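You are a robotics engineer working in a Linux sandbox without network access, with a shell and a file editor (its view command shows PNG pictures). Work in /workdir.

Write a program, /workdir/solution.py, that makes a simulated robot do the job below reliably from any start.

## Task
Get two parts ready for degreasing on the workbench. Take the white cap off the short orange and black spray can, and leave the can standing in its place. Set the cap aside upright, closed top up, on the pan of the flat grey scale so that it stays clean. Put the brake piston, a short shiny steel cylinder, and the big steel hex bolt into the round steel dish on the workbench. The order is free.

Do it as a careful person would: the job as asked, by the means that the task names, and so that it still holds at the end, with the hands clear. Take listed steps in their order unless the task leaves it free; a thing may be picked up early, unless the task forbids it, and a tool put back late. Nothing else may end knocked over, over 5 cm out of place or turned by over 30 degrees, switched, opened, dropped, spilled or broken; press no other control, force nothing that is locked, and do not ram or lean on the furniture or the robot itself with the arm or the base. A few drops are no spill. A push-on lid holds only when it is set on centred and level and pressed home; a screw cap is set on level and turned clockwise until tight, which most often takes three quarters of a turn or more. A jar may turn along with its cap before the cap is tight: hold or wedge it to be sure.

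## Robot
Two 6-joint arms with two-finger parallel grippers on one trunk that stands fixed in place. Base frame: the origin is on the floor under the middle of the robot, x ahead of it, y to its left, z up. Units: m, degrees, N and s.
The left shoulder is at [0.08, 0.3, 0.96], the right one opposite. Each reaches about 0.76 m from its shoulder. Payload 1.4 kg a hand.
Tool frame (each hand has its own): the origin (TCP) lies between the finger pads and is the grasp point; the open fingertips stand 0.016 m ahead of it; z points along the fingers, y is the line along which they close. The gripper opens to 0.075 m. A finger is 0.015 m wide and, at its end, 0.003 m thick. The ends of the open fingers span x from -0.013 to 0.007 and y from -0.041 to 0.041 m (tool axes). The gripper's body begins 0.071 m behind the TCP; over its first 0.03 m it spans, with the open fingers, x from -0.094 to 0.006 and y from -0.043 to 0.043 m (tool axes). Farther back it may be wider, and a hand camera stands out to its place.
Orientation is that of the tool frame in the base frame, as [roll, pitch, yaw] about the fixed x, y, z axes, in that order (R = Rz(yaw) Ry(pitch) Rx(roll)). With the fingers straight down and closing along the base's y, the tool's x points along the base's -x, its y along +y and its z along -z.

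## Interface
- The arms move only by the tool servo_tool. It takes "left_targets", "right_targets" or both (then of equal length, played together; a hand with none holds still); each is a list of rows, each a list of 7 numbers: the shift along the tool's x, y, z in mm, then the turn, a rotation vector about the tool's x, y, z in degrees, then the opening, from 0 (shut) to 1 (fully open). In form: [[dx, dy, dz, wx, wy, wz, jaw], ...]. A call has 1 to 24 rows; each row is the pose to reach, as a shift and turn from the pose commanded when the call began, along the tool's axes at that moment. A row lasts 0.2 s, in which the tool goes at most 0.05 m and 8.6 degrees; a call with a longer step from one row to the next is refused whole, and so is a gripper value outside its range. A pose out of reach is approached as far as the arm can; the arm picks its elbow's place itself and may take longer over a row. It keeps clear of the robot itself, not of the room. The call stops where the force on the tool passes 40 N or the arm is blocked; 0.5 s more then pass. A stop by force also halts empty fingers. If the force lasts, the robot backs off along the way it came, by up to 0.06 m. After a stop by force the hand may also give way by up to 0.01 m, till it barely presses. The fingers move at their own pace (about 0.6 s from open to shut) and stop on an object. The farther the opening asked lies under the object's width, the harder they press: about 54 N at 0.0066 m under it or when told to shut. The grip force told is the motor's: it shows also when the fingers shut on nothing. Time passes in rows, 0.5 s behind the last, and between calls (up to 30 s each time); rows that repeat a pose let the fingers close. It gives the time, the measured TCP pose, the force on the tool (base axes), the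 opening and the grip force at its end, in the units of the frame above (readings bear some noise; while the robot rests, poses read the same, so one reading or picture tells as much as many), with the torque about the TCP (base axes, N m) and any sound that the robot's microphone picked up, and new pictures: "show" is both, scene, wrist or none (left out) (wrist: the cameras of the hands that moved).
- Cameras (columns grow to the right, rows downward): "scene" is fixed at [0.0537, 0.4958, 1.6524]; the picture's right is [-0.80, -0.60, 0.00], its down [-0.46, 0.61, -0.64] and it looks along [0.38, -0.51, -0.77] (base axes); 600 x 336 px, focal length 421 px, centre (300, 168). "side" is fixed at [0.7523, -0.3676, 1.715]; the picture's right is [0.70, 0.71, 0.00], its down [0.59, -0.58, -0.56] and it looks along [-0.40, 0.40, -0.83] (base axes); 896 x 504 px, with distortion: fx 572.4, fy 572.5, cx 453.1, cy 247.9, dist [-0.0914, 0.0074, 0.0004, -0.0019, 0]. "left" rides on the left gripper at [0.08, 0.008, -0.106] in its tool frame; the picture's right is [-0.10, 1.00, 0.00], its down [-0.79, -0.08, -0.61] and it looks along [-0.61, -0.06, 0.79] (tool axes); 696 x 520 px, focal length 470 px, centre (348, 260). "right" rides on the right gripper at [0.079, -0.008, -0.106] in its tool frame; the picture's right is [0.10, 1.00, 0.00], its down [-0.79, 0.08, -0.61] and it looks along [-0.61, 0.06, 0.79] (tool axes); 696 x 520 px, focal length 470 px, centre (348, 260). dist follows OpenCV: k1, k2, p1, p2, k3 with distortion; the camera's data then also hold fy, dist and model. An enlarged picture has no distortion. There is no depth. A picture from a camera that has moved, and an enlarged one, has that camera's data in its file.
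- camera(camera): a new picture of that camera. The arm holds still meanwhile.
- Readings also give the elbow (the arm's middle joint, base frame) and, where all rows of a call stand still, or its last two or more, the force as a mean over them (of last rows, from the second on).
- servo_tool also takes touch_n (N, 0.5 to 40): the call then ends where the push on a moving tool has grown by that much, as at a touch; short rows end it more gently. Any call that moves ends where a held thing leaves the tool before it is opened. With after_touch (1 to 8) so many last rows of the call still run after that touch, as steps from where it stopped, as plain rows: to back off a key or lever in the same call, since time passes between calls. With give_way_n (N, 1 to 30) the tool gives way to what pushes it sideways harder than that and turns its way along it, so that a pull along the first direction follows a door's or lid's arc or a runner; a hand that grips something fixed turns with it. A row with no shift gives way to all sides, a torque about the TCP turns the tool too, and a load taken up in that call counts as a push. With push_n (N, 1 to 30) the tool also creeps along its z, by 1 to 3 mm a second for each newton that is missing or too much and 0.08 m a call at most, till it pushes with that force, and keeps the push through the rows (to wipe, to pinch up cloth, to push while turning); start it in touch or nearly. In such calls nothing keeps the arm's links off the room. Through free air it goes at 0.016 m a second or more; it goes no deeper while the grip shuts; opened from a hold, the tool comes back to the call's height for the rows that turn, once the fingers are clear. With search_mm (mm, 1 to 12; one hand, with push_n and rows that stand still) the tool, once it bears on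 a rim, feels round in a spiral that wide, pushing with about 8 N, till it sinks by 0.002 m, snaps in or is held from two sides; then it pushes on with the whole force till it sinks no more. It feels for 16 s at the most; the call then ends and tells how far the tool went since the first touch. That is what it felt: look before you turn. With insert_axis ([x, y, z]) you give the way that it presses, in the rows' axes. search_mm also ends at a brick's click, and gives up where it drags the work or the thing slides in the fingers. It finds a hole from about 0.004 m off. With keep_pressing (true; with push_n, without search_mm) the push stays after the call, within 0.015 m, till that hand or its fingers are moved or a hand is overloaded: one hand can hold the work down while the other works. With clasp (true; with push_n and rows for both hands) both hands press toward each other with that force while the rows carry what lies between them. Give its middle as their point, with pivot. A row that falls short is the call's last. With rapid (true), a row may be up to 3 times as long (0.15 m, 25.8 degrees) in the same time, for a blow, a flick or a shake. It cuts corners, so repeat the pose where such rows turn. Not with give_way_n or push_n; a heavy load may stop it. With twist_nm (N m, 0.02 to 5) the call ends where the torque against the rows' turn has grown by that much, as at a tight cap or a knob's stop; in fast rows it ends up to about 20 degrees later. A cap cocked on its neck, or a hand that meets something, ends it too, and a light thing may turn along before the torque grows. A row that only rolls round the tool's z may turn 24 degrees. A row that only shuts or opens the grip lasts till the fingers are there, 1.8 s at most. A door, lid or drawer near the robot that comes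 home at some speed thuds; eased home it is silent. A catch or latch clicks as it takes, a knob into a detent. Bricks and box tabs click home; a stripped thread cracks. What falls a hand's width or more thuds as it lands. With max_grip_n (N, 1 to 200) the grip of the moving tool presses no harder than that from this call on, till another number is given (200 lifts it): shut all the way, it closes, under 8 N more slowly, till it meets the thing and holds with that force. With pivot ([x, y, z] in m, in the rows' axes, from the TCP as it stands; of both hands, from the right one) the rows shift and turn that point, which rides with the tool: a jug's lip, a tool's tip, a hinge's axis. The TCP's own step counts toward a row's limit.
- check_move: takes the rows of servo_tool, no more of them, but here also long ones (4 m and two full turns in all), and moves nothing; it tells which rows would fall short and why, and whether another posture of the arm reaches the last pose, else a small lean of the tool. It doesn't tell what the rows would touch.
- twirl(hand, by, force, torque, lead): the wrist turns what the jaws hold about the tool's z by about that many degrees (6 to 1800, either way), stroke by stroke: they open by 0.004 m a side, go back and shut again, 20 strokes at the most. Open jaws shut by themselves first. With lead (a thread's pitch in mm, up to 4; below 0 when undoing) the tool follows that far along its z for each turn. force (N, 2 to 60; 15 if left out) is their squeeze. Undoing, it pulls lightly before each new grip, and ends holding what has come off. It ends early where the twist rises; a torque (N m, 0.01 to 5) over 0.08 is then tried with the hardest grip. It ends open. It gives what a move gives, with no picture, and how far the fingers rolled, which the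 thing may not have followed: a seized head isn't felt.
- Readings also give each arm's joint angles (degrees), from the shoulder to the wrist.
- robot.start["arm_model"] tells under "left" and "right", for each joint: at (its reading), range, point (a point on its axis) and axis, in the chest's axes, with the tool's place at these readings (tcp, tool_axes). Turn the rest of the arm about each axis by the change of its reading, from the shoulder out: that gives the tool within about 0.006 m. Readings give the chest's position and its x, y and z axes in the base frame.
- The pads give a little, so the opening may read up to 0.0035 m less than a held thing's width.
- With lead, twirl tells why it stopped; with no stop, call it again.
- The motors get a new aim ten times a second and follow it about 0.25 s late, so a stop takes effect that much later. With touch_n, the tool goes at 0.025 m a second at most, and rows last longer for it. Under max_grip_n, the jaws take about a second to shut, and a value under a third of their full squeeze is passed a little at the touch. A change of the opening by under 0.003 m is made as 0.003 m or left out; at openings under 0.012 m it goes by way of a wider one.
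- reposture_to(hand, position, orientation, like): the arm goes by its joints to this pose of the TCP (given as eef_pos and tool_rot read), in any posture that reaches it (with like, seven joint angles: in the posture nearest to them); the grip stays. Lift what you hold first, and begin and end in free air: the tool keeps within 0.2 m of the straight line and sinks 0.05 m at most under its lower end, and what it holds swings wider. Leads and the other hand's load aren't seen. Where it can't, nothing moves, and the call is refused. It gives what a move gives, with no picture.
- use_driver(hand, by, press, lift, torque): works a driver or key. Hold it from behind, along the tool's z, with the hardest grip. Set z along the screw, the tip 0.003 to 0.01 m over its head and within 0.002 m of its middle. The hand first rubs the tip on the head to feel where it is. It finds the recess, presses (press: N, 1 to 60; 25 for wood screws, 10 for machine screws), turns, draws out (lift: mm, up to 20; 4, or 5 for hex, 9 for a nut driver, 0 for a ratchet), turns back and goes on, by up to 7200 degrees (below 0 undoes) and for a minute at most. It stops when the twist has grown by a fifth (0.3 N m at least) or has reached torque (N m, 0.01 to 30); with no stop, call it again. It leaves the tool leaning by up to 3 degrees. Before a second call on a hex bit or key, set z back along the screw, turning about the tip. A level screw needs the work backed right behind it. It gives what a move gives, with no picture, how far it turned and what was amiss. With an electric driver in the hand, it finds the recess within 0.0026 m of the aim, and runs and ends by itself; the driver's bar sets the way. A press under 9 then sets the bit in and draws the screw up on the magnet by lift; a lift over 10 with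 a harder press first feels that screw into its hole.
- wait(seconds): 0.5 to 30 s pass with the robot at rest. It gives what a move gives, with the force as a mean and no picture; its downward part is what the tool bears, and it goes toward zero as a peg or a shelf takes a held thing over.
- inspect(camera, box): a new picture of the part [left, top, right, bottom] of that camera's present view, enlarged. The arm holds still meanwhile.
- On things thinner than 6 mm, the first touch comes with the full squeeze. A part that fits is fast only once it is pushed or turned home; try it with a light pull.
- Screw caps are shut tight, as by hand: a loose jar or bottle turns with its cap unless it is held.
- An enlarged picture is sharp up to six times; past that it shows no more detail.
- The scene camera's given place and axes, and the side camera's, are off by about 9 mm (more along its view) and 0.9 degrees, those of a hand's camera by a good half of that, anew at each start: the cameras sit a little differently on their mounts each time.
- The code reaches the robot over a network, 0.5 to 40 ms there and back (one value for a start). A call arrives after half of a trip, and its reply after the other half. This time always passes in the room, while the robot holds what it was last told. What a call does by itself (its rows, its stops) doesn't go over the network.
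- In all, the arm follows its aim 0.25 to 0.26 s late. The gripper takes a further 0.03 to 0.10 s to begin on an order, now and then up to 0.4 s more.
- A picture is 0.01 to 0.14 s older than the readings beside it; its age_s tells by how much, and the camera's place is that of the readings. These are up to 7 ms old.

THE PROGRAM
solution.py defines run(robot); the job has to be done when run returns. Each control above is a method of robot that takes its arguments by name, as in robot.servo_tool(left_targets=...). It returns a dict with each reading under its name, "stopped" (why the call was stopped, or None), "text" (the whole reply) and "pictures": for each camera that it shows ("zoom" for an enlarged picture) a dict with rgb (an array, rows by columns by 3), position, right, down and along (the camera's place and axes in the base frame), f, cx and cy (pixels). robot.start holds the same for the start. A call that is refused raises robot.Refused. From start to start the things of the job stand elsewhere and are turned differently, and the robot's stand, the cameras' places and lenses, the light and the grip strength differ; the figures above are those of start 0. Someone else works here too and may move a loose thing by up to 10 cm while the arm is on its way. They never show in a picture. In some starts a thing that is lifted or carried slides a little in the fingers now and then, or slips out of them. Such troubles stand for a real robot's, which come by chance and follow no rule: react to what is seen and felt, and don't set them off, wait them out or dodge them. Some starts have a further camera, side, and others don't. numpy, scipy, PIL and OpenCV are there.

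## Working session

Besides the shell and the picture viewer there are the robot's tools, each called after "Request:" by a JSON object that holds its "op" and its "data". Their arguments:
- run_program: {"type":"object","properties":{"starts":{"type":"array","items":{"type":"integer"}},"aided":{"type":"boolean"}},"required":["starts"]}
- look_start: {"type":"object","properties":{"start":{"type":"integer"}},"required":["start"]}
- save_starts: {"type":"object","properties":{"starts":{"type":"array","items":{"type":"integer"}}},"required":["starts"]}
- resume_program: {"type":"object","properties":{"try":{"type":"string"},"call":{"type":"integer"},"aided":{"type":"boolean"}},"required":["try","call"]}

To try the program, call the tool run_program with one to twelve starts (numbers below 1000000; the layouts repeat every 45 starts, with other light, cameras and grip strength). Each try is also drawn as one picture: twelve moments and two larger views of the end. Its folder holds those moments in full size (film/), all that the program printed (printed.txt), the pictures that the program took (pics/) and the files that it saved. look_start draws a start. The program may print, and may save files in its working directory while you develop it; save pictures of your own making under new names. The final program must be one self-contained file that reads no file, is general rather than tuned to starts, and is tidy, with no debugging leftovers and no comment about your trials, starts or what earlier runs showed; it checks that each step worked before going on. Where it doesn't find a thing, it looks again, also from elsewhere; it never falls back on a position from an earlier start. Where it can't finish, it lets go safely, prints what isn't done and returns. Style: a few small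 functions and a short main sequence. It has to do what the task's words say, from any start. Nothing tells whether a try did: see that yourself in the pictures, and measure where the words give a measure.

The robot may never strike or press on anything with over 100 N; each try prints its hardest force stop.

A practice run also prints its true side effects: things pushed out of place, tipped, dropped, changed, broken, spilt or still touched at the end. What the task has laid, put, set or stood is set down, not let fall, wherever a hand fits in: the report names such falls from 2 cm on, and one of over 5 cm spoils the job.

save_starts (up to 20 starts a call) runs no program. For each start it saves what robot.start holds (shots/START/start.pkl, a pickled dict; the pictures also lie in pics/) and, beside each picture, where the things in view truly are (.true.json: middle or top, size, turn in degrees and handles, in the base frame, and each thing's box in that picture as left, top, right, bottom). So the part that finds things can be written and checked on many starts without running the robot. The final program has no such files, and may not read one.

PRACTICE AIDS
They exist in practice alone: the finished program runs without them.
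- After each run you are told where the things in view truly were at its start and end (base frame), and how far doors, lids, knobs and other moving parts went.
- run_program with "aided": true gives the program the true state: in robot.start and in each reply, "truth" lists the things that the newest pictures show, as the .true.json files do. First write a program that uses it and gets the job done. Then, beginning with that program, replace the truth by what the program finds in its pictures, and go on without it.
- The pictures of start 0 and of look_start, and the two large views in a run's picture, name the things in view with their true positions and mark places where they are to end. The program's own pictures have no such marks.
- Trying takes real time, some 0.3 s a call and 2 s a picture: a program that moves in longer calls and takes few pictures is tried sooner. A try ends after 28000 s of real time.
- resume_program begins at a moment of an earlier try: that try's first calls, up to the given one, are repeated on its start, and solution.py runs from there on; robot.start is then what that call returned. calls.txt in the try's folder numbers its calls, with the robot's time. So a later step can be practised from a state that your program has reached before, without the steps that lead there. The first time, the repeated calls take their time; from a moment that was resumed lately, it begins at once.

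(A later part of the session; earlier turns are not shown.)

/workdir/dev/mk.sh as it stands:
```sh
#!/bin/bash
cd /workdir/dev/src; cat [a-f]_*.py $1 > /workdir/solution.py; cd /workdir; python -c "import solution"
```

```bash
cd /workdir/dev; cat src/e_shop.py src/f_job.py src/z_dev.py
```

```text
# ---------------------------------------------------------------- the bench

PARK = (0.16, -10, 1.04, -10, 25)
TOUR = [(0.27, 20, 1.02, 20, 10), (0.28, 45, 1.04, 50, 15), (0.30, 35, 1.06, 10, 20), (0.30, 0, 1.06, 25, 20),
        (0.22, 25, 1.04, 25, 25)]
CAP_SEAT, PAN_HEIGHT, DISH_FLOOR = 0.13, 0.033, 0.014


def places_round(centre, reach, z=BENCH):
    offsets = grid(*[np.arange(-reach, reach, 0.003)] * 2)
    offsets = offsets[np.linalg.norm(offsets, axis=1) < reach]
    return np.c_[centre[:2] + offsets, np.full(len(offsets), z)]


def apart(a, b):
    return np.linalg.norm(a[..., :2] - b[..., :2], axis=-1)


class Workshop:
    """Both arms, the cameras, and where the things on the bench were last seen."""

    def __init__(self, robot):
        readings = dict(robot.start)
        self.left, self.right = self.arms = Arm(robot, readings, "left", 1), Arm(robot, readings, "right", -1)
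        self.eyes, self.spots = Eyes(robot, self.arms), {}

    def spot(self, name):
        if name not in self.spots:
            raise Trouble(f"the {name} is not to be found")
        return self.spots[name]

    def drums(self, names):
        return [drum for name, spot in self.spots.items() if name in names for drum in SHAPES[name].drums(spot)]

    def room(self, arm, poses, opening=None, touching=()):
        """Least distance of the arm from the things, the bench and the other arm.

        `touching` names the things that the hand is after; its fingers and load may then meet the bench.
        """
        balls, other = arm.balls(poses, opening), self.left if arm is self.right else self.right
        gaps = np.minimum(drum_gaps(balls, self.drums(set(SHAPES) - set(touching))), ball_gaps(balls, other.balls()))
        heights = (balls[..., 2] - balls[..., 3] - BENCH)[..., 2 * len(FINGER) + len(arm.load) if touching else 0:]
        return np.minimum(gaps.min(-1), heights.min(-1))

    def margins(self, arm, poses, opening, *touching):
        """How roomy and how easy to reach a series of poses is."""
        poses = np.array(poses)
        return [self.room(arm, poses, opening, touching).min(0) / 0.02, arm.slack(poses).min(0) / 0.04]

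    def travel(self, arm, goal, within=0.006):
        """Take the arm to the goal by a short way that keeps clear of everything known."""
        start, wanted = arm.pose(), 0.025 if len(arm.load) else 0.04

        def vias(up, back, goal_up, goal_back):
            angles = np.radians([arm.bearing(start[:3, 3]), arm.bearing(goal[:3, 3])])
            return np.array([shift(-b * np.cos(angle), -b * np.sin(angle), u) @ end
                             for end, angle, u, b in zip((start, goal), angles, (up, goal_up), (back, goal_back))])

        def path(first, second):
            return np.concatenate([arm.swing(start, first, 6), arm.swing(first, second, 14), arm.swing(second, goal, 6)], -3)

        def cost(*values):
            poses = path(*vias(*values))
            lengths = 0.003 + np.linalg.norm(np.gradient(poses[..., :3, 3], axis=-2), axis=-1)
            squeeze = 3 * np.maximum(1 - self.room(arm, poses) / wanted, 0)
            return (lengths * (1 + squeeze ** 3)).sum(-1) + 100 * np.maximum(-arm.slack(vias(*values)), 0).sum(0)

        tightest = min(wanted, *self.room(arm, np.array([start, goal]))) - 0.002
        if self.room(arm, arm.way(start, goal, 30)).min() > tightest:
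            return arm.reach(goal, within=within)
        stops = vias(*minimise(cost, *[(0, 0.16), (0, 0.22)] * 2, count=160))
        if self.room(arm, path(*stops)).min() < min(0.008, tightest - 0.003):
            raise Trouble(f"there is no clear way for the {arm.name} hand")
        arm.reach(*stops, goal, within=within)

    def park(self, arm):
        if apart(arm.pose()[:3, 3], arm.polar(*PARK)[:3, 3]) > 0.02:
            self.travel(arm, arm.polar(*PARK), within=0.02)

    def tour(self, arm):
        """The hand's pictures of the bench from a few sides; they also calibrate the arm."""
        shots = []
        for pose in (arm.polar(*values) for values in TOUR):
            if self.room(arm, pose) > 0.03:
                self.travel(arm, pose, within=0.02)
                shots.append(arm.shot())
        self.park(arm)
        if not self.eyes.samples[arm]:
            arm.mount = camera_mount([shot[0] for shot in shots], arm.mount)
        for shot in shots:
            self.eyes.register(arm, shot)
        return [(arm, shot) for shot in shots]

    def haunts(self, name):
        """The sets of places where a thing may be, the likeliest first."""
        if name == "cap":
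            if "can" in self.spots:
                yield places_round(self.spots["can"], 0.01, BENCH + CAP_SEAT)
            if "scale" in self.spots:
                yield places_round(self.spots["scale"], 0.08, BENCH + PAN_HEIGHT)
        if name in ("piston", "bolt") and "dish" in self.spots:
            yield places_round(self.spots["dish"], 0.046, BENCH + DISH_FLOOR)
        bench = places_round(np.array([0.4, 0.0]), 0.6)
        yield bench[(bench[:, 0] > 0.27) & (np.hypot(bench[:, 0] - 0.06, abs(bench[:, 1]) - 0.3) < 0.8)]

    def survey(self):
        """Find all the things afresh."""
        for arm in self.arms:
            self.park(arm)
        whole = self.eyes.whole()
        shots = self.tour(self.left) + self.tour(self.right)
        views = [self.eyes.view(whole)] + [arm.view(*shot) for arm, shot in shots[::-1]]
        self.spots = {}
        for name, shape in SHAPES.items():
            score, spot = max((shape.search(views, places) for places in self.haunts(name)), key=lambda match: match[0])
            if score > shape.least:
                self.spots[name] = spot
            if name in ("cap", "piston"):
                for view in views:
                    view.hide_drums(self.drums({"can", "tall can", "cap", "piston"}))

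    def look(self, name, arm=None):
        """Look at a thing again and follow it if it was moved; returns whether it was seen."""
        shape, spot, views = SHAPES[name], self.spot(name), []
        if arm:
            shot = arm.shot()
            self.eyes.register(arm, shot)
            views.append(arm.view(*shot))
        views.append(self.eyes.close_up(spot[:3]))
        views[-1].hide_drums(self.drums({"can", "tall can"} - {name}))
        score, spot = shape.refine(views, spot, reach=0.012)
        seen = score > 0.7 * shape.least
        if not seen and shape.sight(views, spot) > 0.25:
            score, spot = shape.search(views, places_round(spot, 0.13, spot[2]))
            seen = score > shape.least
        if seen:
            self.spots[name] = spot
        return seen

    def glance(self):
        """Check where the things stand that a passing arm could hit."""
        for name in ("can", "dish"):
            if name in self.spots:
                self.look(name)


# ---------------------------------------------------------------- piston and bolt

IN_DISH = (-80, 80), (-0.04, 0.04), (-0.04, 0.04)


def set_down(arm, pose):
    """Lower the load to the pose until it rests, and let go of it."""
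    arm.reach(raised(pose, 0.018), pace=0.5, within=0.003)
    arm.lower(pose)
    if not arm.holds():
        raise Trouble("the load has left the fingers")
    arm.load = NO_LOAD
    arm.grip(arm.width() + 0.014)


def part_grip(name, spot, heading, tilt):
    """Pose and opening for gripping the part, and the margin by which that grip suits it."""
    if name == "piston":
        return aim(spot[:3] + [0, 0, 0.021], heading, tilt), 0.064 + 0 * heading, 1 + 0 * heading
    skew = abs((heading - np.degrees(spot[3]) + 90) % 180 - 90)
    by_ends = skew > 60
    along = np.multiply.outer(np.where(by_ends, 0, 0.004), [np.cos(spot[3]), np.sin(spot[3]), 0])
    pose = aim(spot[:3] + along + [0, 0, 0.008], heading, tilt) @ shift(-0.001, 0, -0.01)
    return pose, np.where(by_ends, FULL_OPENING, 0.04), np.where(by_ends, 0.4 - (90 - skew) / 20, 1.1 - skew / 38)


def in_dish(shop, height, tilt, swing, x, y):
    """Pose that rests a part, held at that height above its foot, x and y from the dish's middle."""
    dish = shop.spot("dish")
    point = dish[:3] + np.stack(np.broadcast_arrays(x, y, DISH_FLOOR + height), -1)
    return aim(point, shop.right.bearing(dish) + swing, tilt)


def dish_margins(shop, name, width, *values):
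    """The piston goes to one side of the dish and leaves the middle to the bolt."""
    pose = in_dish(shop, *values)
    off = apart(pose[..., :3, 3], shop.spots["dish"])
    room, slack = shop.margins(shop.right, [pose, raised(pose, 0.045)], width + 0.014, name)
    return [1.5 * room + 0.3, slack, np.minimum(off / 0.03, (0.044 - off) / 0.01) if name == "piston" else (0.04 - off) / 0.02]


def plan_pick(shop, name):
    """Heading and tilt of a grip from which the part can be set into the dish, or None."""
    arm, spot = shop.right, shop.spot(name)

    def margins(heading, tilt, *where):
        pose, opening, suits = part_grip(name, spot, heading, tilt)
        width = 0.034 if name == "piston" else np.where(opening < 0.05, 0.01, 0.06)
        return [suits, 1 - tilt / 200, *shop.margins(arm, [pose, raised(pose, 0.03, 0.045)], opening, name),
                *dish_margins(shop, name, width, pose[..., 2, 3] - spot[2], tilt, *where)]

    values, least = plan(margins, arm.bearing(spot) + np.array([-100, 100]), (0, 56), *IN_DISH)
    return values[:2] if least > 0.12 else None


def draw_nearer(shop, name):
    """Drag a part that lies too far away toward the arm, under the shut fingers."""
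    arm, spot = shop.right, shop.spots[name]
    outward = np.r_[spot[:2] - arm.base[:2], 0] / apart(spot, arm.base)

    def poses(heading, tilt, roll):
        on = aim(spot[:3] + 0.012 * outward + [0, 0, 0.009], heading, tilt, roll) @ shift(0, 0, -0.016)
        return raised(on, 0.025, 0.045), on, shift(*-0.07 * outward) @ on

    def margins(heading, tilt, roll):
        return [1 - tilt / 120, *shop.margins(arm, poses(heading, tilt, roll), 0.0, name)]

    values, least = plan(margins, arm.bearing(spot) + np.array([-40, 40]), (20, 75), (-100, 100))
    if least < 0:
        raise Trouble(f"the {name} is out of reach")
    above, on, drawn = poses(*values)
    arm.grip(0.0)
    shop.travel(arm, above)
    if shop.look(name, arm) and apart(shop.spots[name], spot) < 0.008:
        arm.reach(raised(on, 0.018), pace=0.5, within=0.003)
        arm.lower(on)
        arm.move(shift(*-0.07 * outward) @ arm.pose(), pace=0.2)
        arm.reach(raised(arm.pose(), 0.04, 0.04), pace=0.5)


def approach(shop, name):
    """Bring the open fingers over the part, wherever it is by then; returns the pose for gripping it."""
    arm = shop.right
    for _ in range(6):
        shop.glance()
        before, grip = shop.spot(name), plan_pick(shop, name)
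        if grip is None:
            draw_nearer(shop, name)
        else:
            pose, opening, _ = part_grip(name, before, *grip)
            arm.grip(opening)
            shop.travel(arm, raised(pose, 0.03, 0.045))
        if not shop.look(name, arm):
            raise Trouble(f"the {name} is no longer in sight")
        now = shop.spots[name]
        if grip is not None and apart(now, before) < 0.01 and np.cos(now[3] - before[3]) > 0.985:
            return part_grip(name, now, *grip)[0]
    raise Trouble(f"the {name} cannot be gripped where it lies")


def pick_up(shop, name):
    """Grip the part and lift it; returns the pose in which it was gripped."""
    arm, pose = shop.right, approach(shop, name)
    if name == "bolt":
        arm.reach(raised(pose, 0.02), raised(pose, 0.012), pace=0.5, within=0.003)
        arm.lower(pose)
    else:
        arm.reach(pose, pace=0.5, within=0.003)
    arm.grip(0.0, max_grip_n=200)
    if not arm.holds():
        raise Trouble(f"the fingers shut beside the {name}")
    gripped, spot = arm.pose(), shop.spots.pop(name)
    if name == "bolt":
        along = gripped[:3, 1] if arm.width() > 0.04 else np.cross(gripped[:3, 1], [0, 0, 1])
        middle = place(gripped, np.array([[0.001, 0, 0.01]]))
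        arm.take_load(np.c_[middle + np.linspace(-0.026, 0.026, 5)[:, None] * along, np.full(5, 0.009)])
    else:
        arm.take_load(np.array([[*gripped[:2, 3], spot[2] + 0.015, 0.019]]))
    arm.reach(raised(gripped, 0.045, 0.01), pace=0.5)
    return gripped, spot


def over_dish(shop, name, height, tilt):
    """Carry the part over the dish, wherever that is by then; returns the pose for setting it down."""
    arm = shop.right
    shop.glance()
    for _ in range(4):
        before = shop.spots["dish"]
        where, least = plan(lambda *where: dish_margins(shop, name, arm.width(), height, tilt, *where), *IN_DISH)
        if least < -0.3:
            break
        shop.travel(arm, raised(in_dish(shop, height, tilt, *where), 0.045))
        if not shop.look("dish", arm):
            break
        if apart(shop.spots["dish"], before) < 0.01:
            return in_dish(shop, height, tilt, *where)
    raise Trouble("the dish is out of sight or reach")


def put_in_dish(shop, name):
    arm = shop.right
    gripped, spot = pick_up(shop, name)
    try:
        pose = over_dish(shop, name, gripped[2, 3] - spot[2], np.degrees(np.arccos(-gripped[2, 2])))
    except Trouble:
        if arm.holds():
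            shop.travel(arm, raised(gripped, 0.045))
            set_down(arm, gripped)
        raise
    set_down(arm, pose)
    heading = np.arctan2(pose[1, 1], pose[0, 1]) - np.pi / 2
    shop.spots[name] = np.r_[pose[:2, 3], BENCH + DISH_FLOOR, heading]
    arm.reach(raised(arm.pose(), 0.06), pace=0.5)


# ---------------------------------------------------------------- the cap

ON_PAN = (-60, 60), (-0.025, 0.01)


def can_grip(can, heading, tilt, height):
    return aim(can[:3] + np.multiply.outer(height, [0, 0, 1]), heading, tilt) @ shift(0, 0, -0.003)


def cap_grip(cap, heading, tilt):
    return aim(cap[:3] + [0, 0, 0.031], heading, tilt) @ shift(0.002, 0, -0.002)


def on_pan(shop, tilt, heading, x):
    return shift(x, 0, PAN_HEIGHT) @ cap_grip(shop.spot("scale"), heading, tilt)


def pan_margins(shop, tilt, heading, x):
    pose = on_pan(shop, tilt, heading, x)
    room, slack = shop.margins(shop.left, [pose, raised(pose, 0.02, 0.065)], FULL_OPENING, "cap")
    return [2 * room, slack, 1 - abs(x) / 0.08, 1 - abs(heading) / 200]


def plan_pull(shop):
    """Values for can_grip and for cap_grip with which the hands keep clear of each other."""
    left, right, can = shop.left, shop.right, shop.spot("can")

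    def margins(heading, tilt, height, cap_heading, cap_tilt, *where):
        hold, pull = can_grip(can, heading, tilt, height), cap_grip(can + [0, 0, CAP_SEAT, 0], cap_heading, cap_tilt)
        pulls = [pull, raised(pull, 0, 0.075), raised(pull, 0.055)]
        between = ball_gaps(left.balls(np.array(pulls[:2]), FULL_OPENING), right.balls(hold, 0.066)).min((0, -1))
        return [between / 0.012 + 0.2, *shop.margins(right, [hold, raised(hold, 0.02, 0.075)], FULL_OPENING, "can", "cap"),
                *shop.margins(left, pulls, FULL_OPENING, "can", "cap"), *pan_margins(shop, cap_tilt, *where)]

    values, least = plan(margins, right.bearing(can) + np.array([-45, 70]), (60, 92), (0.07, 0.102),
                         left.bearing(can) + np.array([-70, 45]), (15, 68), *ON_PAN, count=3600)
    if least < 0:
        raise Trouble("the hands cannot both get at the can")
    return values[:3], values[3:5]


def close_in(arm, shape, spot, grip):
    """Bring the open fingers round the can or the cap in steps, each after a look with that hand."""
    for back in (0.045, 0.022, 0.0, 0.0):
        score, spot = shape.refine([arm.view(*arm.shot())], spot, reach=0.012, rise=0.008)
        if score < 0.3:
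            arm.reach(raised(arm.pose(), 0.0, 0.07), pace=0.3)
            raise Trouble("the can or its cap has been moved")
        arm.reach(raised(grip(spot), 0, back), pace=0.3, within=(0.003, 0.001, 0.004))


def carry_cap(shop, tilt):
    """Lift the gripped cap clear and stand it on the pan."""
    arm = shop.left
    del shop.spots["cap"]
    arm.take_load(np.array([[*arm.pose()[:3, 3] - [0, 0, 0.007], 0.037]]))
    arm.reach(raised(arm.pose(), 0.055), pace=0.15)
    shop.look("scale")
    pose = on_pan(shop, tilt, *plan(lambda *where: pan_margins(shop, tilt, *where), *ON_PAN)[0])
    shop.travel(arm, raised(pose, 0.035))
    set_down(arm, pose)
    shop.spots["cap"] = np.r_[pose[:2, 3], BENCH + PAN_HEIGHT, 0]
    arm.reach(raised(arm.pose(), 0.02, 0.065), pace=0.3)


def set_cap_aside(shop):
    left, right = shop.arms
    shop.park(right)
    right.grip(FULL_OPENING)
    shop.glance()
    hold, pull = plan_pull(shop)
    shop.travel(right, raised(can_grip(shop.spots["can"], *hold), 0.02, 0.075))
    close_in(right, CAPPED_CAN, shop.spots["can"], lambda can: can_grip(can, *hold))
    right.grip(0.0, max_grip_n=200)
    try:
        shop.travel(left, raised(cap_grip(shop.spots["can"] + [0, 0, CAP_SEAT, 0], *pull), 0, 0.075))
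        close_in(left, CAPPED_CAN, shop.spots["can"], lambda can: cap_grip(can + [0, 0, CAP_SEAT, 0], *pull))
        left.grip(0.0, max_grip_n=45)
        carry_cap(shop, pull[1])
    finally:
        right.grip(FULL_OPENING)
        right.reach(raised(right.pose(), 0.01, 0.075), pace=0.25)


def run(robot):
    shop = Workshop(robot)
    for arm in shop.arms:
        arm.move(raised(arm.pose(), 0.05))
        arm.move(aim(arm.pose()[:3, 3] + [0, 0, 0.04], 0, 15), arm.polar(*PARK))
    shop.survey()
    for step, *names in ((put_in_dish, "piston"), (put_in_dish, "bolt"), (set_cap_aside,)):
        try:
            step(shop, *names)
        except Trouble as trouble:
            print(trouble)
            break
    shop.survey()


# ---- development only
import pickle, time, builtins, traceback
LOG=[]; NOTES=[]; TRUE={}
TN={'lid':'cap','brake piston':'piston','M10 hex bolt':'bolt','steel parts dish':'dish','scale pan':'scale','brake cleaner can':'tall can','small capped brake cleaner can':'can'}
def fmt(x):
    if isinstance(x,(np.ndarray,np.floating,float)): return str(np.round(np.float64(x),4).tolist())
    if isinstance(x,(tuple,list)): return '('+' '.join(fmt(y) for y in x)+')'
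    if isinstance(x,Arm): return x.name
    if isinstance(x,(Workshop,Shape)) or callable(x): return ''
    return str(x)
def note(*a): NOTES.append(' '.join(fmt(x) for x in a))
def truths(r):
    for t in r.get('truth') or []:
        if t['name'] in TN:
            n=TN[t['name']]; c=np.array(t.get('centre') or t['top']); 
            if n not in TRUE or np.linalg.norm(TRUE[n][0]-c)>.002 or abs(TRUE[n][1]-t.get('tilt',0))>2: note('      TRUE',n,c,'yaw',t['yaw'],'tilt',t.get('tilt')); TRUE[n]=c,t.get('tilt',0)
class Rec:
    def __init__(s,robot): s.r=robot; s.start=robot.start; s.Refused=robot.Refused; truths(s.start)
    def __getattr__(s,name):
        def f(**kw):
            r=getattr(s.r,name)(**kw); LOG.append(((name,kw),r))
            if name=='servo_tool':
                h='left' if 'left_targets' in kw else 'right'
                extra=[l for l in r['text'].split('\n') if not any(k in l for k in('eef_pos','tool_rot','_force','mean force','torque:','grip_width','joint angles','elbow','chest','time_s','joints allow','stopped'))]
                note('   #%d'%len(LOG),r['time_s'],h[0],len(kw[h+'_targets']),'r',str(np.round(kw[h+'_targets'][-1],1).tolist()).replace(' ',''),{k:v for k,v in kw.items() if 'targets' not in k} or '','->',r[h+'_eef_pos'],'F',r[h+'_force'],'w',r[h+'_grip_width'],(r['stopped'] or '')[:110],extra or '')
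            truths(r); return r
        return f
def traced(owner,name,show=lambda a,r:r,enter=False):
    get=(lambda:owner[name]) if isinstance(owner,dict) else (lambda:getattr(owner,name))
    if isinstance(owner,dict) and name not in owner or not isinstance(owner,dict) and not hasattr(owner,name): return
    old=get()
    def new(*a,**k):
        t=time.process_time()
        if enter: note('>>',name,*[x for x in a if not isinstance(x,np.ndarray) or x.size<8])
        try: r=old(*a,**k)
        except Trouble as e:
            if not getattr(e,'told',0): note('!! TROUBLE in',name,e); e.told=1
            raise
        if not enter:
            out=show(a,r)
            if out is not NotImplemented: note(name,out,'[%d %.1fs]'%(len(LOG),time.process_time()-t))
        return r
    owner.__setitem__(name,new) if isinstance(owner,dict) else setattr(owner,name,new)
def sname(s): return [k for k,v in SHAPES.items() if v is s][0] if s in SHAPES.values() else '?'
def caller(n=3):
    import sys; return sys._getframe(n).f_code.co_name
traced(Shape,'search',lambda a,r:(sname(a[0]),len(a[1]),r))
traced(Shape,'refine',lambda a,r:NotImplemented if caller()=='search' else (sname(a[0]),r,'moved',(r[1]-a[2])*1000//.1/10,'sight',a[0].sight(a[1],r[1])))
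traced(globals(),'plan',lambda a,r:(caller(),r[0],np.round(a[0](*r[0]),2)))
traced(globals(),'minimise',lambda a,r:(caller(),r) if caller()=='travel' else NotImplemented)
traced(Eyes,'adjust',lambda a,r:NotImplemented)
traced(Workshop,'tour',lambda a,r:(a[1].name,len(a[0].eyes.samples[a[1]]),np.degrees(a[1].error[:6]).round(1)))
for n in('put_in_dish','set_cap_aside','pick_up','draw_nearer','set_down','close_in','withdraw','uncap','let_go'): traced(globals(),n,enter=True)
for n in('survey','travel'): traced(Workshop,n,enter=True)
_run=run
def run(robot):
    t=time.process_time()
    try: _run(Rec(robot))
    except Exception: note(traceback.format_exc()); raise
    finally:
        note('cpu',time.process_time()-t,'calls',len(LOG))
        for (n,k),r in LOG:
            for p in r.get('pictures',{}).values(): p['rgb']=cv2.imencode('.jpg',p['rgb'],[1,97])[1]
        pickle.dump((robot.start,LOG),open('log.pkl','wb')); open('notes.txt','w').write('\n'.join(NOTES)+'\n')
```

```bash
cd /workdir/dev; ./mk.sh z_dev.py; cat show.py common.py; ls /workdir /workdir/runs
```

```text
from common import *
import sys
run=sys.argv[1]; idx=[int(a) for a in sys.argv[2].split(',')]; f=float(sys.argv[3]) if len(sys.argv)>3 else .6
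s,P=pics(run); ims=[]
for i,k,p,r in P:
    if i in idx: im=small(p['rgb'],f).copy(); cv2.putText(im,f'{i} {k}',(3,14),0,.5,(255,255,0)); ims.append(im)
sheet(ims,min(len(ims),int(1700/(696*f))),'a.png')
import pickle, json, glob, os, numpy as np, cv2
def load(s):
    return pickle.load(open(f'/workdir/shots/{s}/start.pkl','rb'))
def truth(s):
    T={}
    for f in glob.glob(f'/workdir/shots/{s}/pics/*.true.json'):
        for t in json.load(open(f))['things']: T.setdefault(t['name'],t)
    return T
def starts():
    return sorted(int(x) for x in os.listdir('/workdir/shots'))
def sheet(ims,cols,name):
    h=max(i.shape[0] for i in ims); w=max(i.shape[1] for i in ims)
    rows=(len(ims)+cols-1)//cols
    S=np.zeros((rows*h,cols*w,3),np.uint8)
    for k,i in enumerate(ims):
        S[k//cols*h:k//cols*h+i.shape[0],k%cols*w:k%cols*w+i.shape[1]]=i
    cv2.imwrite(name,S[...,::-1])
def log(run):
    s,L=pickle.load(open(f'/workdir/runs/{run}/log.pkl','rb'))
    for _,r in L:
        for p in r.get('pictures',{}).values():
            if p['rgb'].ndim<3: p['rgb']=cv2.imdecode(p['rgb'],1)
    return s,L
def pics(run):
    s,L=log(run); out=[]
    for i,(t,r) in enumerate(L):
        for k,p in r.get('pictures',{}).items(): out.append((i+1,k,p,r))
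    return s,out
def small(im,f): return cv2.resize(im,None,fx=f,fy=f,interpolation=cv2.INTER_AREA)
/workdir:
dev
pics
runs
shots
solution.py
start0

/workdir/runs:
003_start0
004_start0
004_start1
004_start3
004_start6
006_start21
006_start6
007_start10
007_start13
007_start14
007_start17
007_start18
007_start2
007_start20
007_start23
007_start29
007_start5
007_start7
007_start8
008_start2
009_start2
010_start2
011_start2
012_start0
012_start2
013_start0
```

Request:
{"op": "run_program", "data": {"starts": [0,1], "aided": true}}

```text
start 0: the program ran to its end; ended at 203 s after 150 calls; force stops 0; side effects: none; picture: runs/014_start0/film.png
truly, at the start (base frame, m): small capped brake cleaner can middle [0.576, 0.115, 0.931], turned -48.0 degrees; lid middle [0.576, 0.115, 1.003], turned -48.0 degrees; scale pan top [0.52, 0.3, 0.883], turned -90.0 degrees; brake piston middle [0.46, 0.07, 0.865], turned -116.0 degrees; steel parts dish middle [0.436, -0.203, 0.871], turned -1.0 degrees; M10 hex bolt middle [0.633, -0.09, 0.858], turned -172.0 degrees; scale tare key middle [0.42, 0.247, 0.879], slid to -0.0 (shut 0.0, open 0.002); parts scale middle [0.495, 0.3, 0.866], turned -90.0 degrees; sponge middle [0.68, -0.255, 0.866]; copper paste tin middle [0.675, 0.21, 0.863], turned -90.0 degrees; brake cleaner can middle [0.67, 0.315, 0.996], turned -90.0 degrees; left workbench drawer middle [0.675, 0.339, 0.724], slid to 0.0 (shut 0.0, open 0.685); brake disc middle [0.72, -0.42, 0.852], turned -90.0 degrees; middle workbench drawer middle [0.675, -0.1, 0.724], slid to 0.0 (shut 0.0, open 0.685)
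truly, at the end (base frame, m): small capped brake cleaner can middle [0.575, 0.116, 0.931], turned -48.0 degrees; lid middle [0.511, 0.302, 0.906], turned 25.0 degrees; scale pan top [0.52, 0.3, 0.883], turned -90.0 degrees; brake piston middle [0.467, -0.188, 0.879], turned -139.0 degrees; steel parts dish middle [0.436, -0.203, 0.871], turned -1.0 degrees; M10 hex bolt middle [0.429, -0.223, 0.872], turned 135.0 degrees; scale tare key middle [0.42, 0.247, 0.879], slid to -0.0 (shut 0.0, open 0.002); parts scale middle [0.495, 0.3, 0.866], turned -90.0 degrees; brake cleaner can middle [0.67, 0.315, 0.996], turned -90.0 degrees
truly, parts that move: scale tare key slides from 0 (shut) to 2 (open) mm: -0 at the start, -0 to -0 on the way, -0 at the end; left workbench drawer slides from 0 (shut) to 685 (open) mm: 0 at the start, 0 to 0 on the way, 0 at the end; middle workbench drawer slides from 0 (shut) to 685 (open) mm: 0 at the start, 0 to 0 on the way, 0 at the end; bench can spray button slides from 0 (shut) to 3 (open) mm: -0 at the start, -0 to -0 on the way, -0 at the end; right workbench drawer slides from 0 (shut) to 685 (open) mm: 0 at the start, 0 to 0 on the way, 0 at the end

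start 1: the program ran to its end; ended at 100 s after 80 calls; force stops 0; side effects: caliper piston was dropped, not set down; brake piston was let fall 6 cm into its place; picture: runs/014_start1/film.png
truly, at the start (base frame, m): small capped brake cleaner can middle [0.601, -0.002, 0.931], turned -83.0 degrees; lid middle [0.601, -0.002, 1.003], turned -83.0 degrees; scale pan top [0.52, 0.2, 0.883], turned -90.0 degrees; brake piston middle [0.401, -0.083, 0.865], turned -83.0 degrees; steel parts dish middle [0.46, -0.225, 0.871], turned -90.0 degrees; M10 hex bolt middle [0.663, -0.135, 0.858], turned -124.0 degrees; scale tare key middle [0.42, 0.147, 0.879], slid to -0.0 (shut 0.0, open 0.002); parts scale middle [0.495, 0.2, 0.866], turned -90.0 degrees; sponge middle [0.68, -0.355, 0.866]; brake cleaner can middle [0.67, 0.215, 0.996], turned -90.0 degrees; left workbench drawer middle [0.675, 0.239, 0.724], slid to 0.0 (shut 0.0, open 0.685); middle workbench drawer middle [0.675, -0.2, 0.724], slid to 0.0 (shut 0.0, open 0.685); copper paste tin middle [0.675, 0.11, 0.863], turned -90.0 degrees
truly, at the end (base frame, m): small capped brake cleaner can middle [0.601, -0.002, 0.931], turned -83.0 degrees; lid middle [0.601, -0.002, 1.003], turned -83.0 degrees; scale pan top [0.52, 0.2, 0.883], turned -90.0 degrees; brake piston middle [0.394, -0.08, 0.865], turned -87.0 degrees; steel parts dish middle [0.46, -0.225, 0.871], turned -90.0 degrees; M10 hex bolt middle [0.663, -0.135, 0.858], turned -124.0 degrees; scale tare key middle [0.42, 0.147, 0.879], slid to -0.0 (shut 0.0, open 0.002); parts scale middle [0.495, 0.2, 0.866], turned -90.0 degrees
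truly, parts that move: scale tare key slides from 0 (shut) to 2 (open) mm: -0 at the start, -0 to -0 on the way, -0 at the end; left workbench drawer slides from 0 (shut) to 685 (open) mm: 0 at the start, 0 to 0 on the way, 0 at the end; middle workbench drawer slides from 0 (shut) to 685 (open) mm: 0 at the start, 0 to 0 on the way, 0 at the end; bench can spray button slides from 0 (shut) to 3 (open) mm: -0 at the start, -0 to -0 on the way, -0 at the end
the right hand was stopped: stopped in row 6 (right hand): the held thing left the tool; the commanded pose is now the measured one
```

```bash
cd /workdir; cut -c1-220 runs/014_start1/notes.txt | tail -50
```

```text
   #45 66.4 r 5 r [-8.4,3.0,-54.4,-0.0,0.0,0.0,0.0]  -> (0.392 -0.0722 0.9134) F (-2.7 -1.5 -4.4) w 0.032  
      TRUE piston [0.394, -0.085, 0.904] yaw -82.0 tilt 3
refine (can (0.7633 [0.5947, 0.0055, 0.85, 0.0]) moved [-0.5, 0.6, 0.0, 0.0] sight 1.0) [46 0.1s]
refine (dish (0.7567 [0.4593, -0.2211, 0.85, 0.0]) moved [2.6, -2.0, 0.0, 0.0] sight 1.0) [47 0.1s]
plan (over_dish [-22.2988, -0.0287, 0.0131] [1.12, 1.21, 1.05]) [47 1.1s]
>> travel  right
minimise (travel [0.0225, 0.0024, 0.0108, 0.002]) [47 0.9s]
   #48 70.7 r 10 r [6.8,-139.3,-28.5,4.8,-3.8,36.3,0.0]  -> (0.4184 -0.1417 0.9469) F (-0.3 0.3 -1.5) w 0.0 stopped in row 6 (right hand): the held thing left the tool; the commanded pose is now the measured one 
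      TRUE piston [0.394, -0.08, 0.865] yaw -87.0 tilt 0
!! TROUBLE in travel the right hand was stopped: stopped in row 6 (right hand): the held thing left the tool; the commanded pose is now the measured one
>> survey 
>> travel  right
   #49 73.7 r 12 r [185.0,-175.6,-151.5,6.4,-20.0,14.3,0.0]  -> (0.2163 -0.3329 1.05) F (1.0 1.9 3.5) w 0.0  
>> travel  left
   #59 75.7 l 7 r [-55.3,-144.1,54.1,9.2,14.8,26.9,1.0]  -> (0.3152 0.2003 1.0155) F (-1.0 3.4 -0.7) w 0.0749  
>> travel  left
   #61 77.7 l 7 r [12.6,-121.7,-21.9,6.6,-4.7,29.3,1.0]  -> (0.2618 0.0915 1.0339) F (0.1 1.6 -1.3) w 0.0749  
>> travel  left
   #63 80.0 l 9 r [-17.2,54.0,-18.9,-11.6,-5.7,-37.7,1.0]  -> (0.3082 0.1149 1.0569) F (-2.7 0.2 -2.0) w 0.0749  
>> travel  left
   #65 82.0 l 7 r [-23.7,184.0,5.0,3.9,0.4,13.2,1.0]  -> (0.3638 0.2932 1.0576) F (2.0 -1.8 1.7) w 0.0749  
>> travel  left
   #67 83.7 l 6 r [59.8,-127.4,-0.5,0.9,-5.1,0.6,1.0]  -> (0.2622 0.1986 1.0383) F (4.3 -0.5 2.6) w 0.0749  
>> travel  left
   #69 85.8 l 8 r [79.5,95.1,-37.6,-15.2,-0.4,-32.0,1.0]  -> (0.2231 0.3197 1.0382) F (1.0 -0.8 1.8) w 0.0749  
tour (left 10 [-0.7, 0.3, -0.4, 0.9, -0.2, 0.3]) [69 2.3s]
>> travel  right
   #70 90.0 r 8 r [-37.6,149.8,61.4,-11.0,16.8,-27.0,0.0]  -> (0.3107 -0.2008 1.0222) F (-4.0 -1.8 -3.1) w 0.0  
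>> travel  right
   #72 92.0 r 7 r [22.6,126.1,-22.1,-8.7,-3.3,-29.2,0.0]  -> (0.2529 -0.0889 1.0418) F (1.3 1.1 -1.6) w 0.0  
>> travel  right
   #74 94.3 r 9 r [-22.0,-53.7,-22.2,11.6,-7.1,37.3,0.0]  -> (0.2994 -0.1141 1.0691) F (-3.1 -1.7 -3.7) w 0.0  
>> travel  right
   #76 96.5 r 8 r [-40.8,-190.9,-2.1,-1.2,-0.6,-14.5,0.0]  -> (0.36 -0.3018 1.0686) F (3.1 1.5 3.4) w 0.0  
>> travel  right
   #78 98.2 r 6 r [65.1,132.8,-5.4,-3.0,-4.4,0.5,0.0]  -> (0.2559 -0.1988 1.0496) F (1.3 -1.0 3.8) w 0.0  
>> travel  right
   #80 100.4 r 8 r [71.6,-108.3,-47.3,18.0,-2.9,30.2,0.0]  -> (0.2184 -0.3308 1.049) F (1.7 0.2 1.1) w 0.0  
tour (right 11 [1.0, 0.7, 0.3, 3.9, 1.6, -1.1]) [80 2.6s]
search (can 11 (0.6365 [0.5989, 0.0038, 0.85, 0.0])) [80 2.8s]
search (tall can 11 (0.664 [0.6651, 0.2244, 0.85, 0.0])) [80 0.9s]
search (cap 11 (0.6348 [0.5994, 0.0037, 0.98, 0.0])) [80 0.1s]
search (cap 11 (0.3078 [0.6727, 0.1177, 0.85, 0.0])) [80 3.9s]
search (scale 11 (0.7999 [0.5173, 0.2087, 0.85, -0.012])) [80 2.0s]
search (dish 11 (0.8451 [0.4593, -0.2213, 0.85, 0.0])) [80 0.2s]
search (piston 11 (0.2 [0.4617, -0.2382, 0.864, 0.0])) [80 0.9s]
search (piston 11 (0.7473 [0.3917, -0.0757, 0.85, 0.0])) [80 0.3s]
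search (bolt 11 (0.1272 [0.4876, -0.1934, 0.864, 4.1788])) [80 3.7s]
search (bolt 11 (0.4593 [0.6595, -0.1296, 0.85, 4.1421])) [80 7.0s]
cpu 55.5001 calls 80
```

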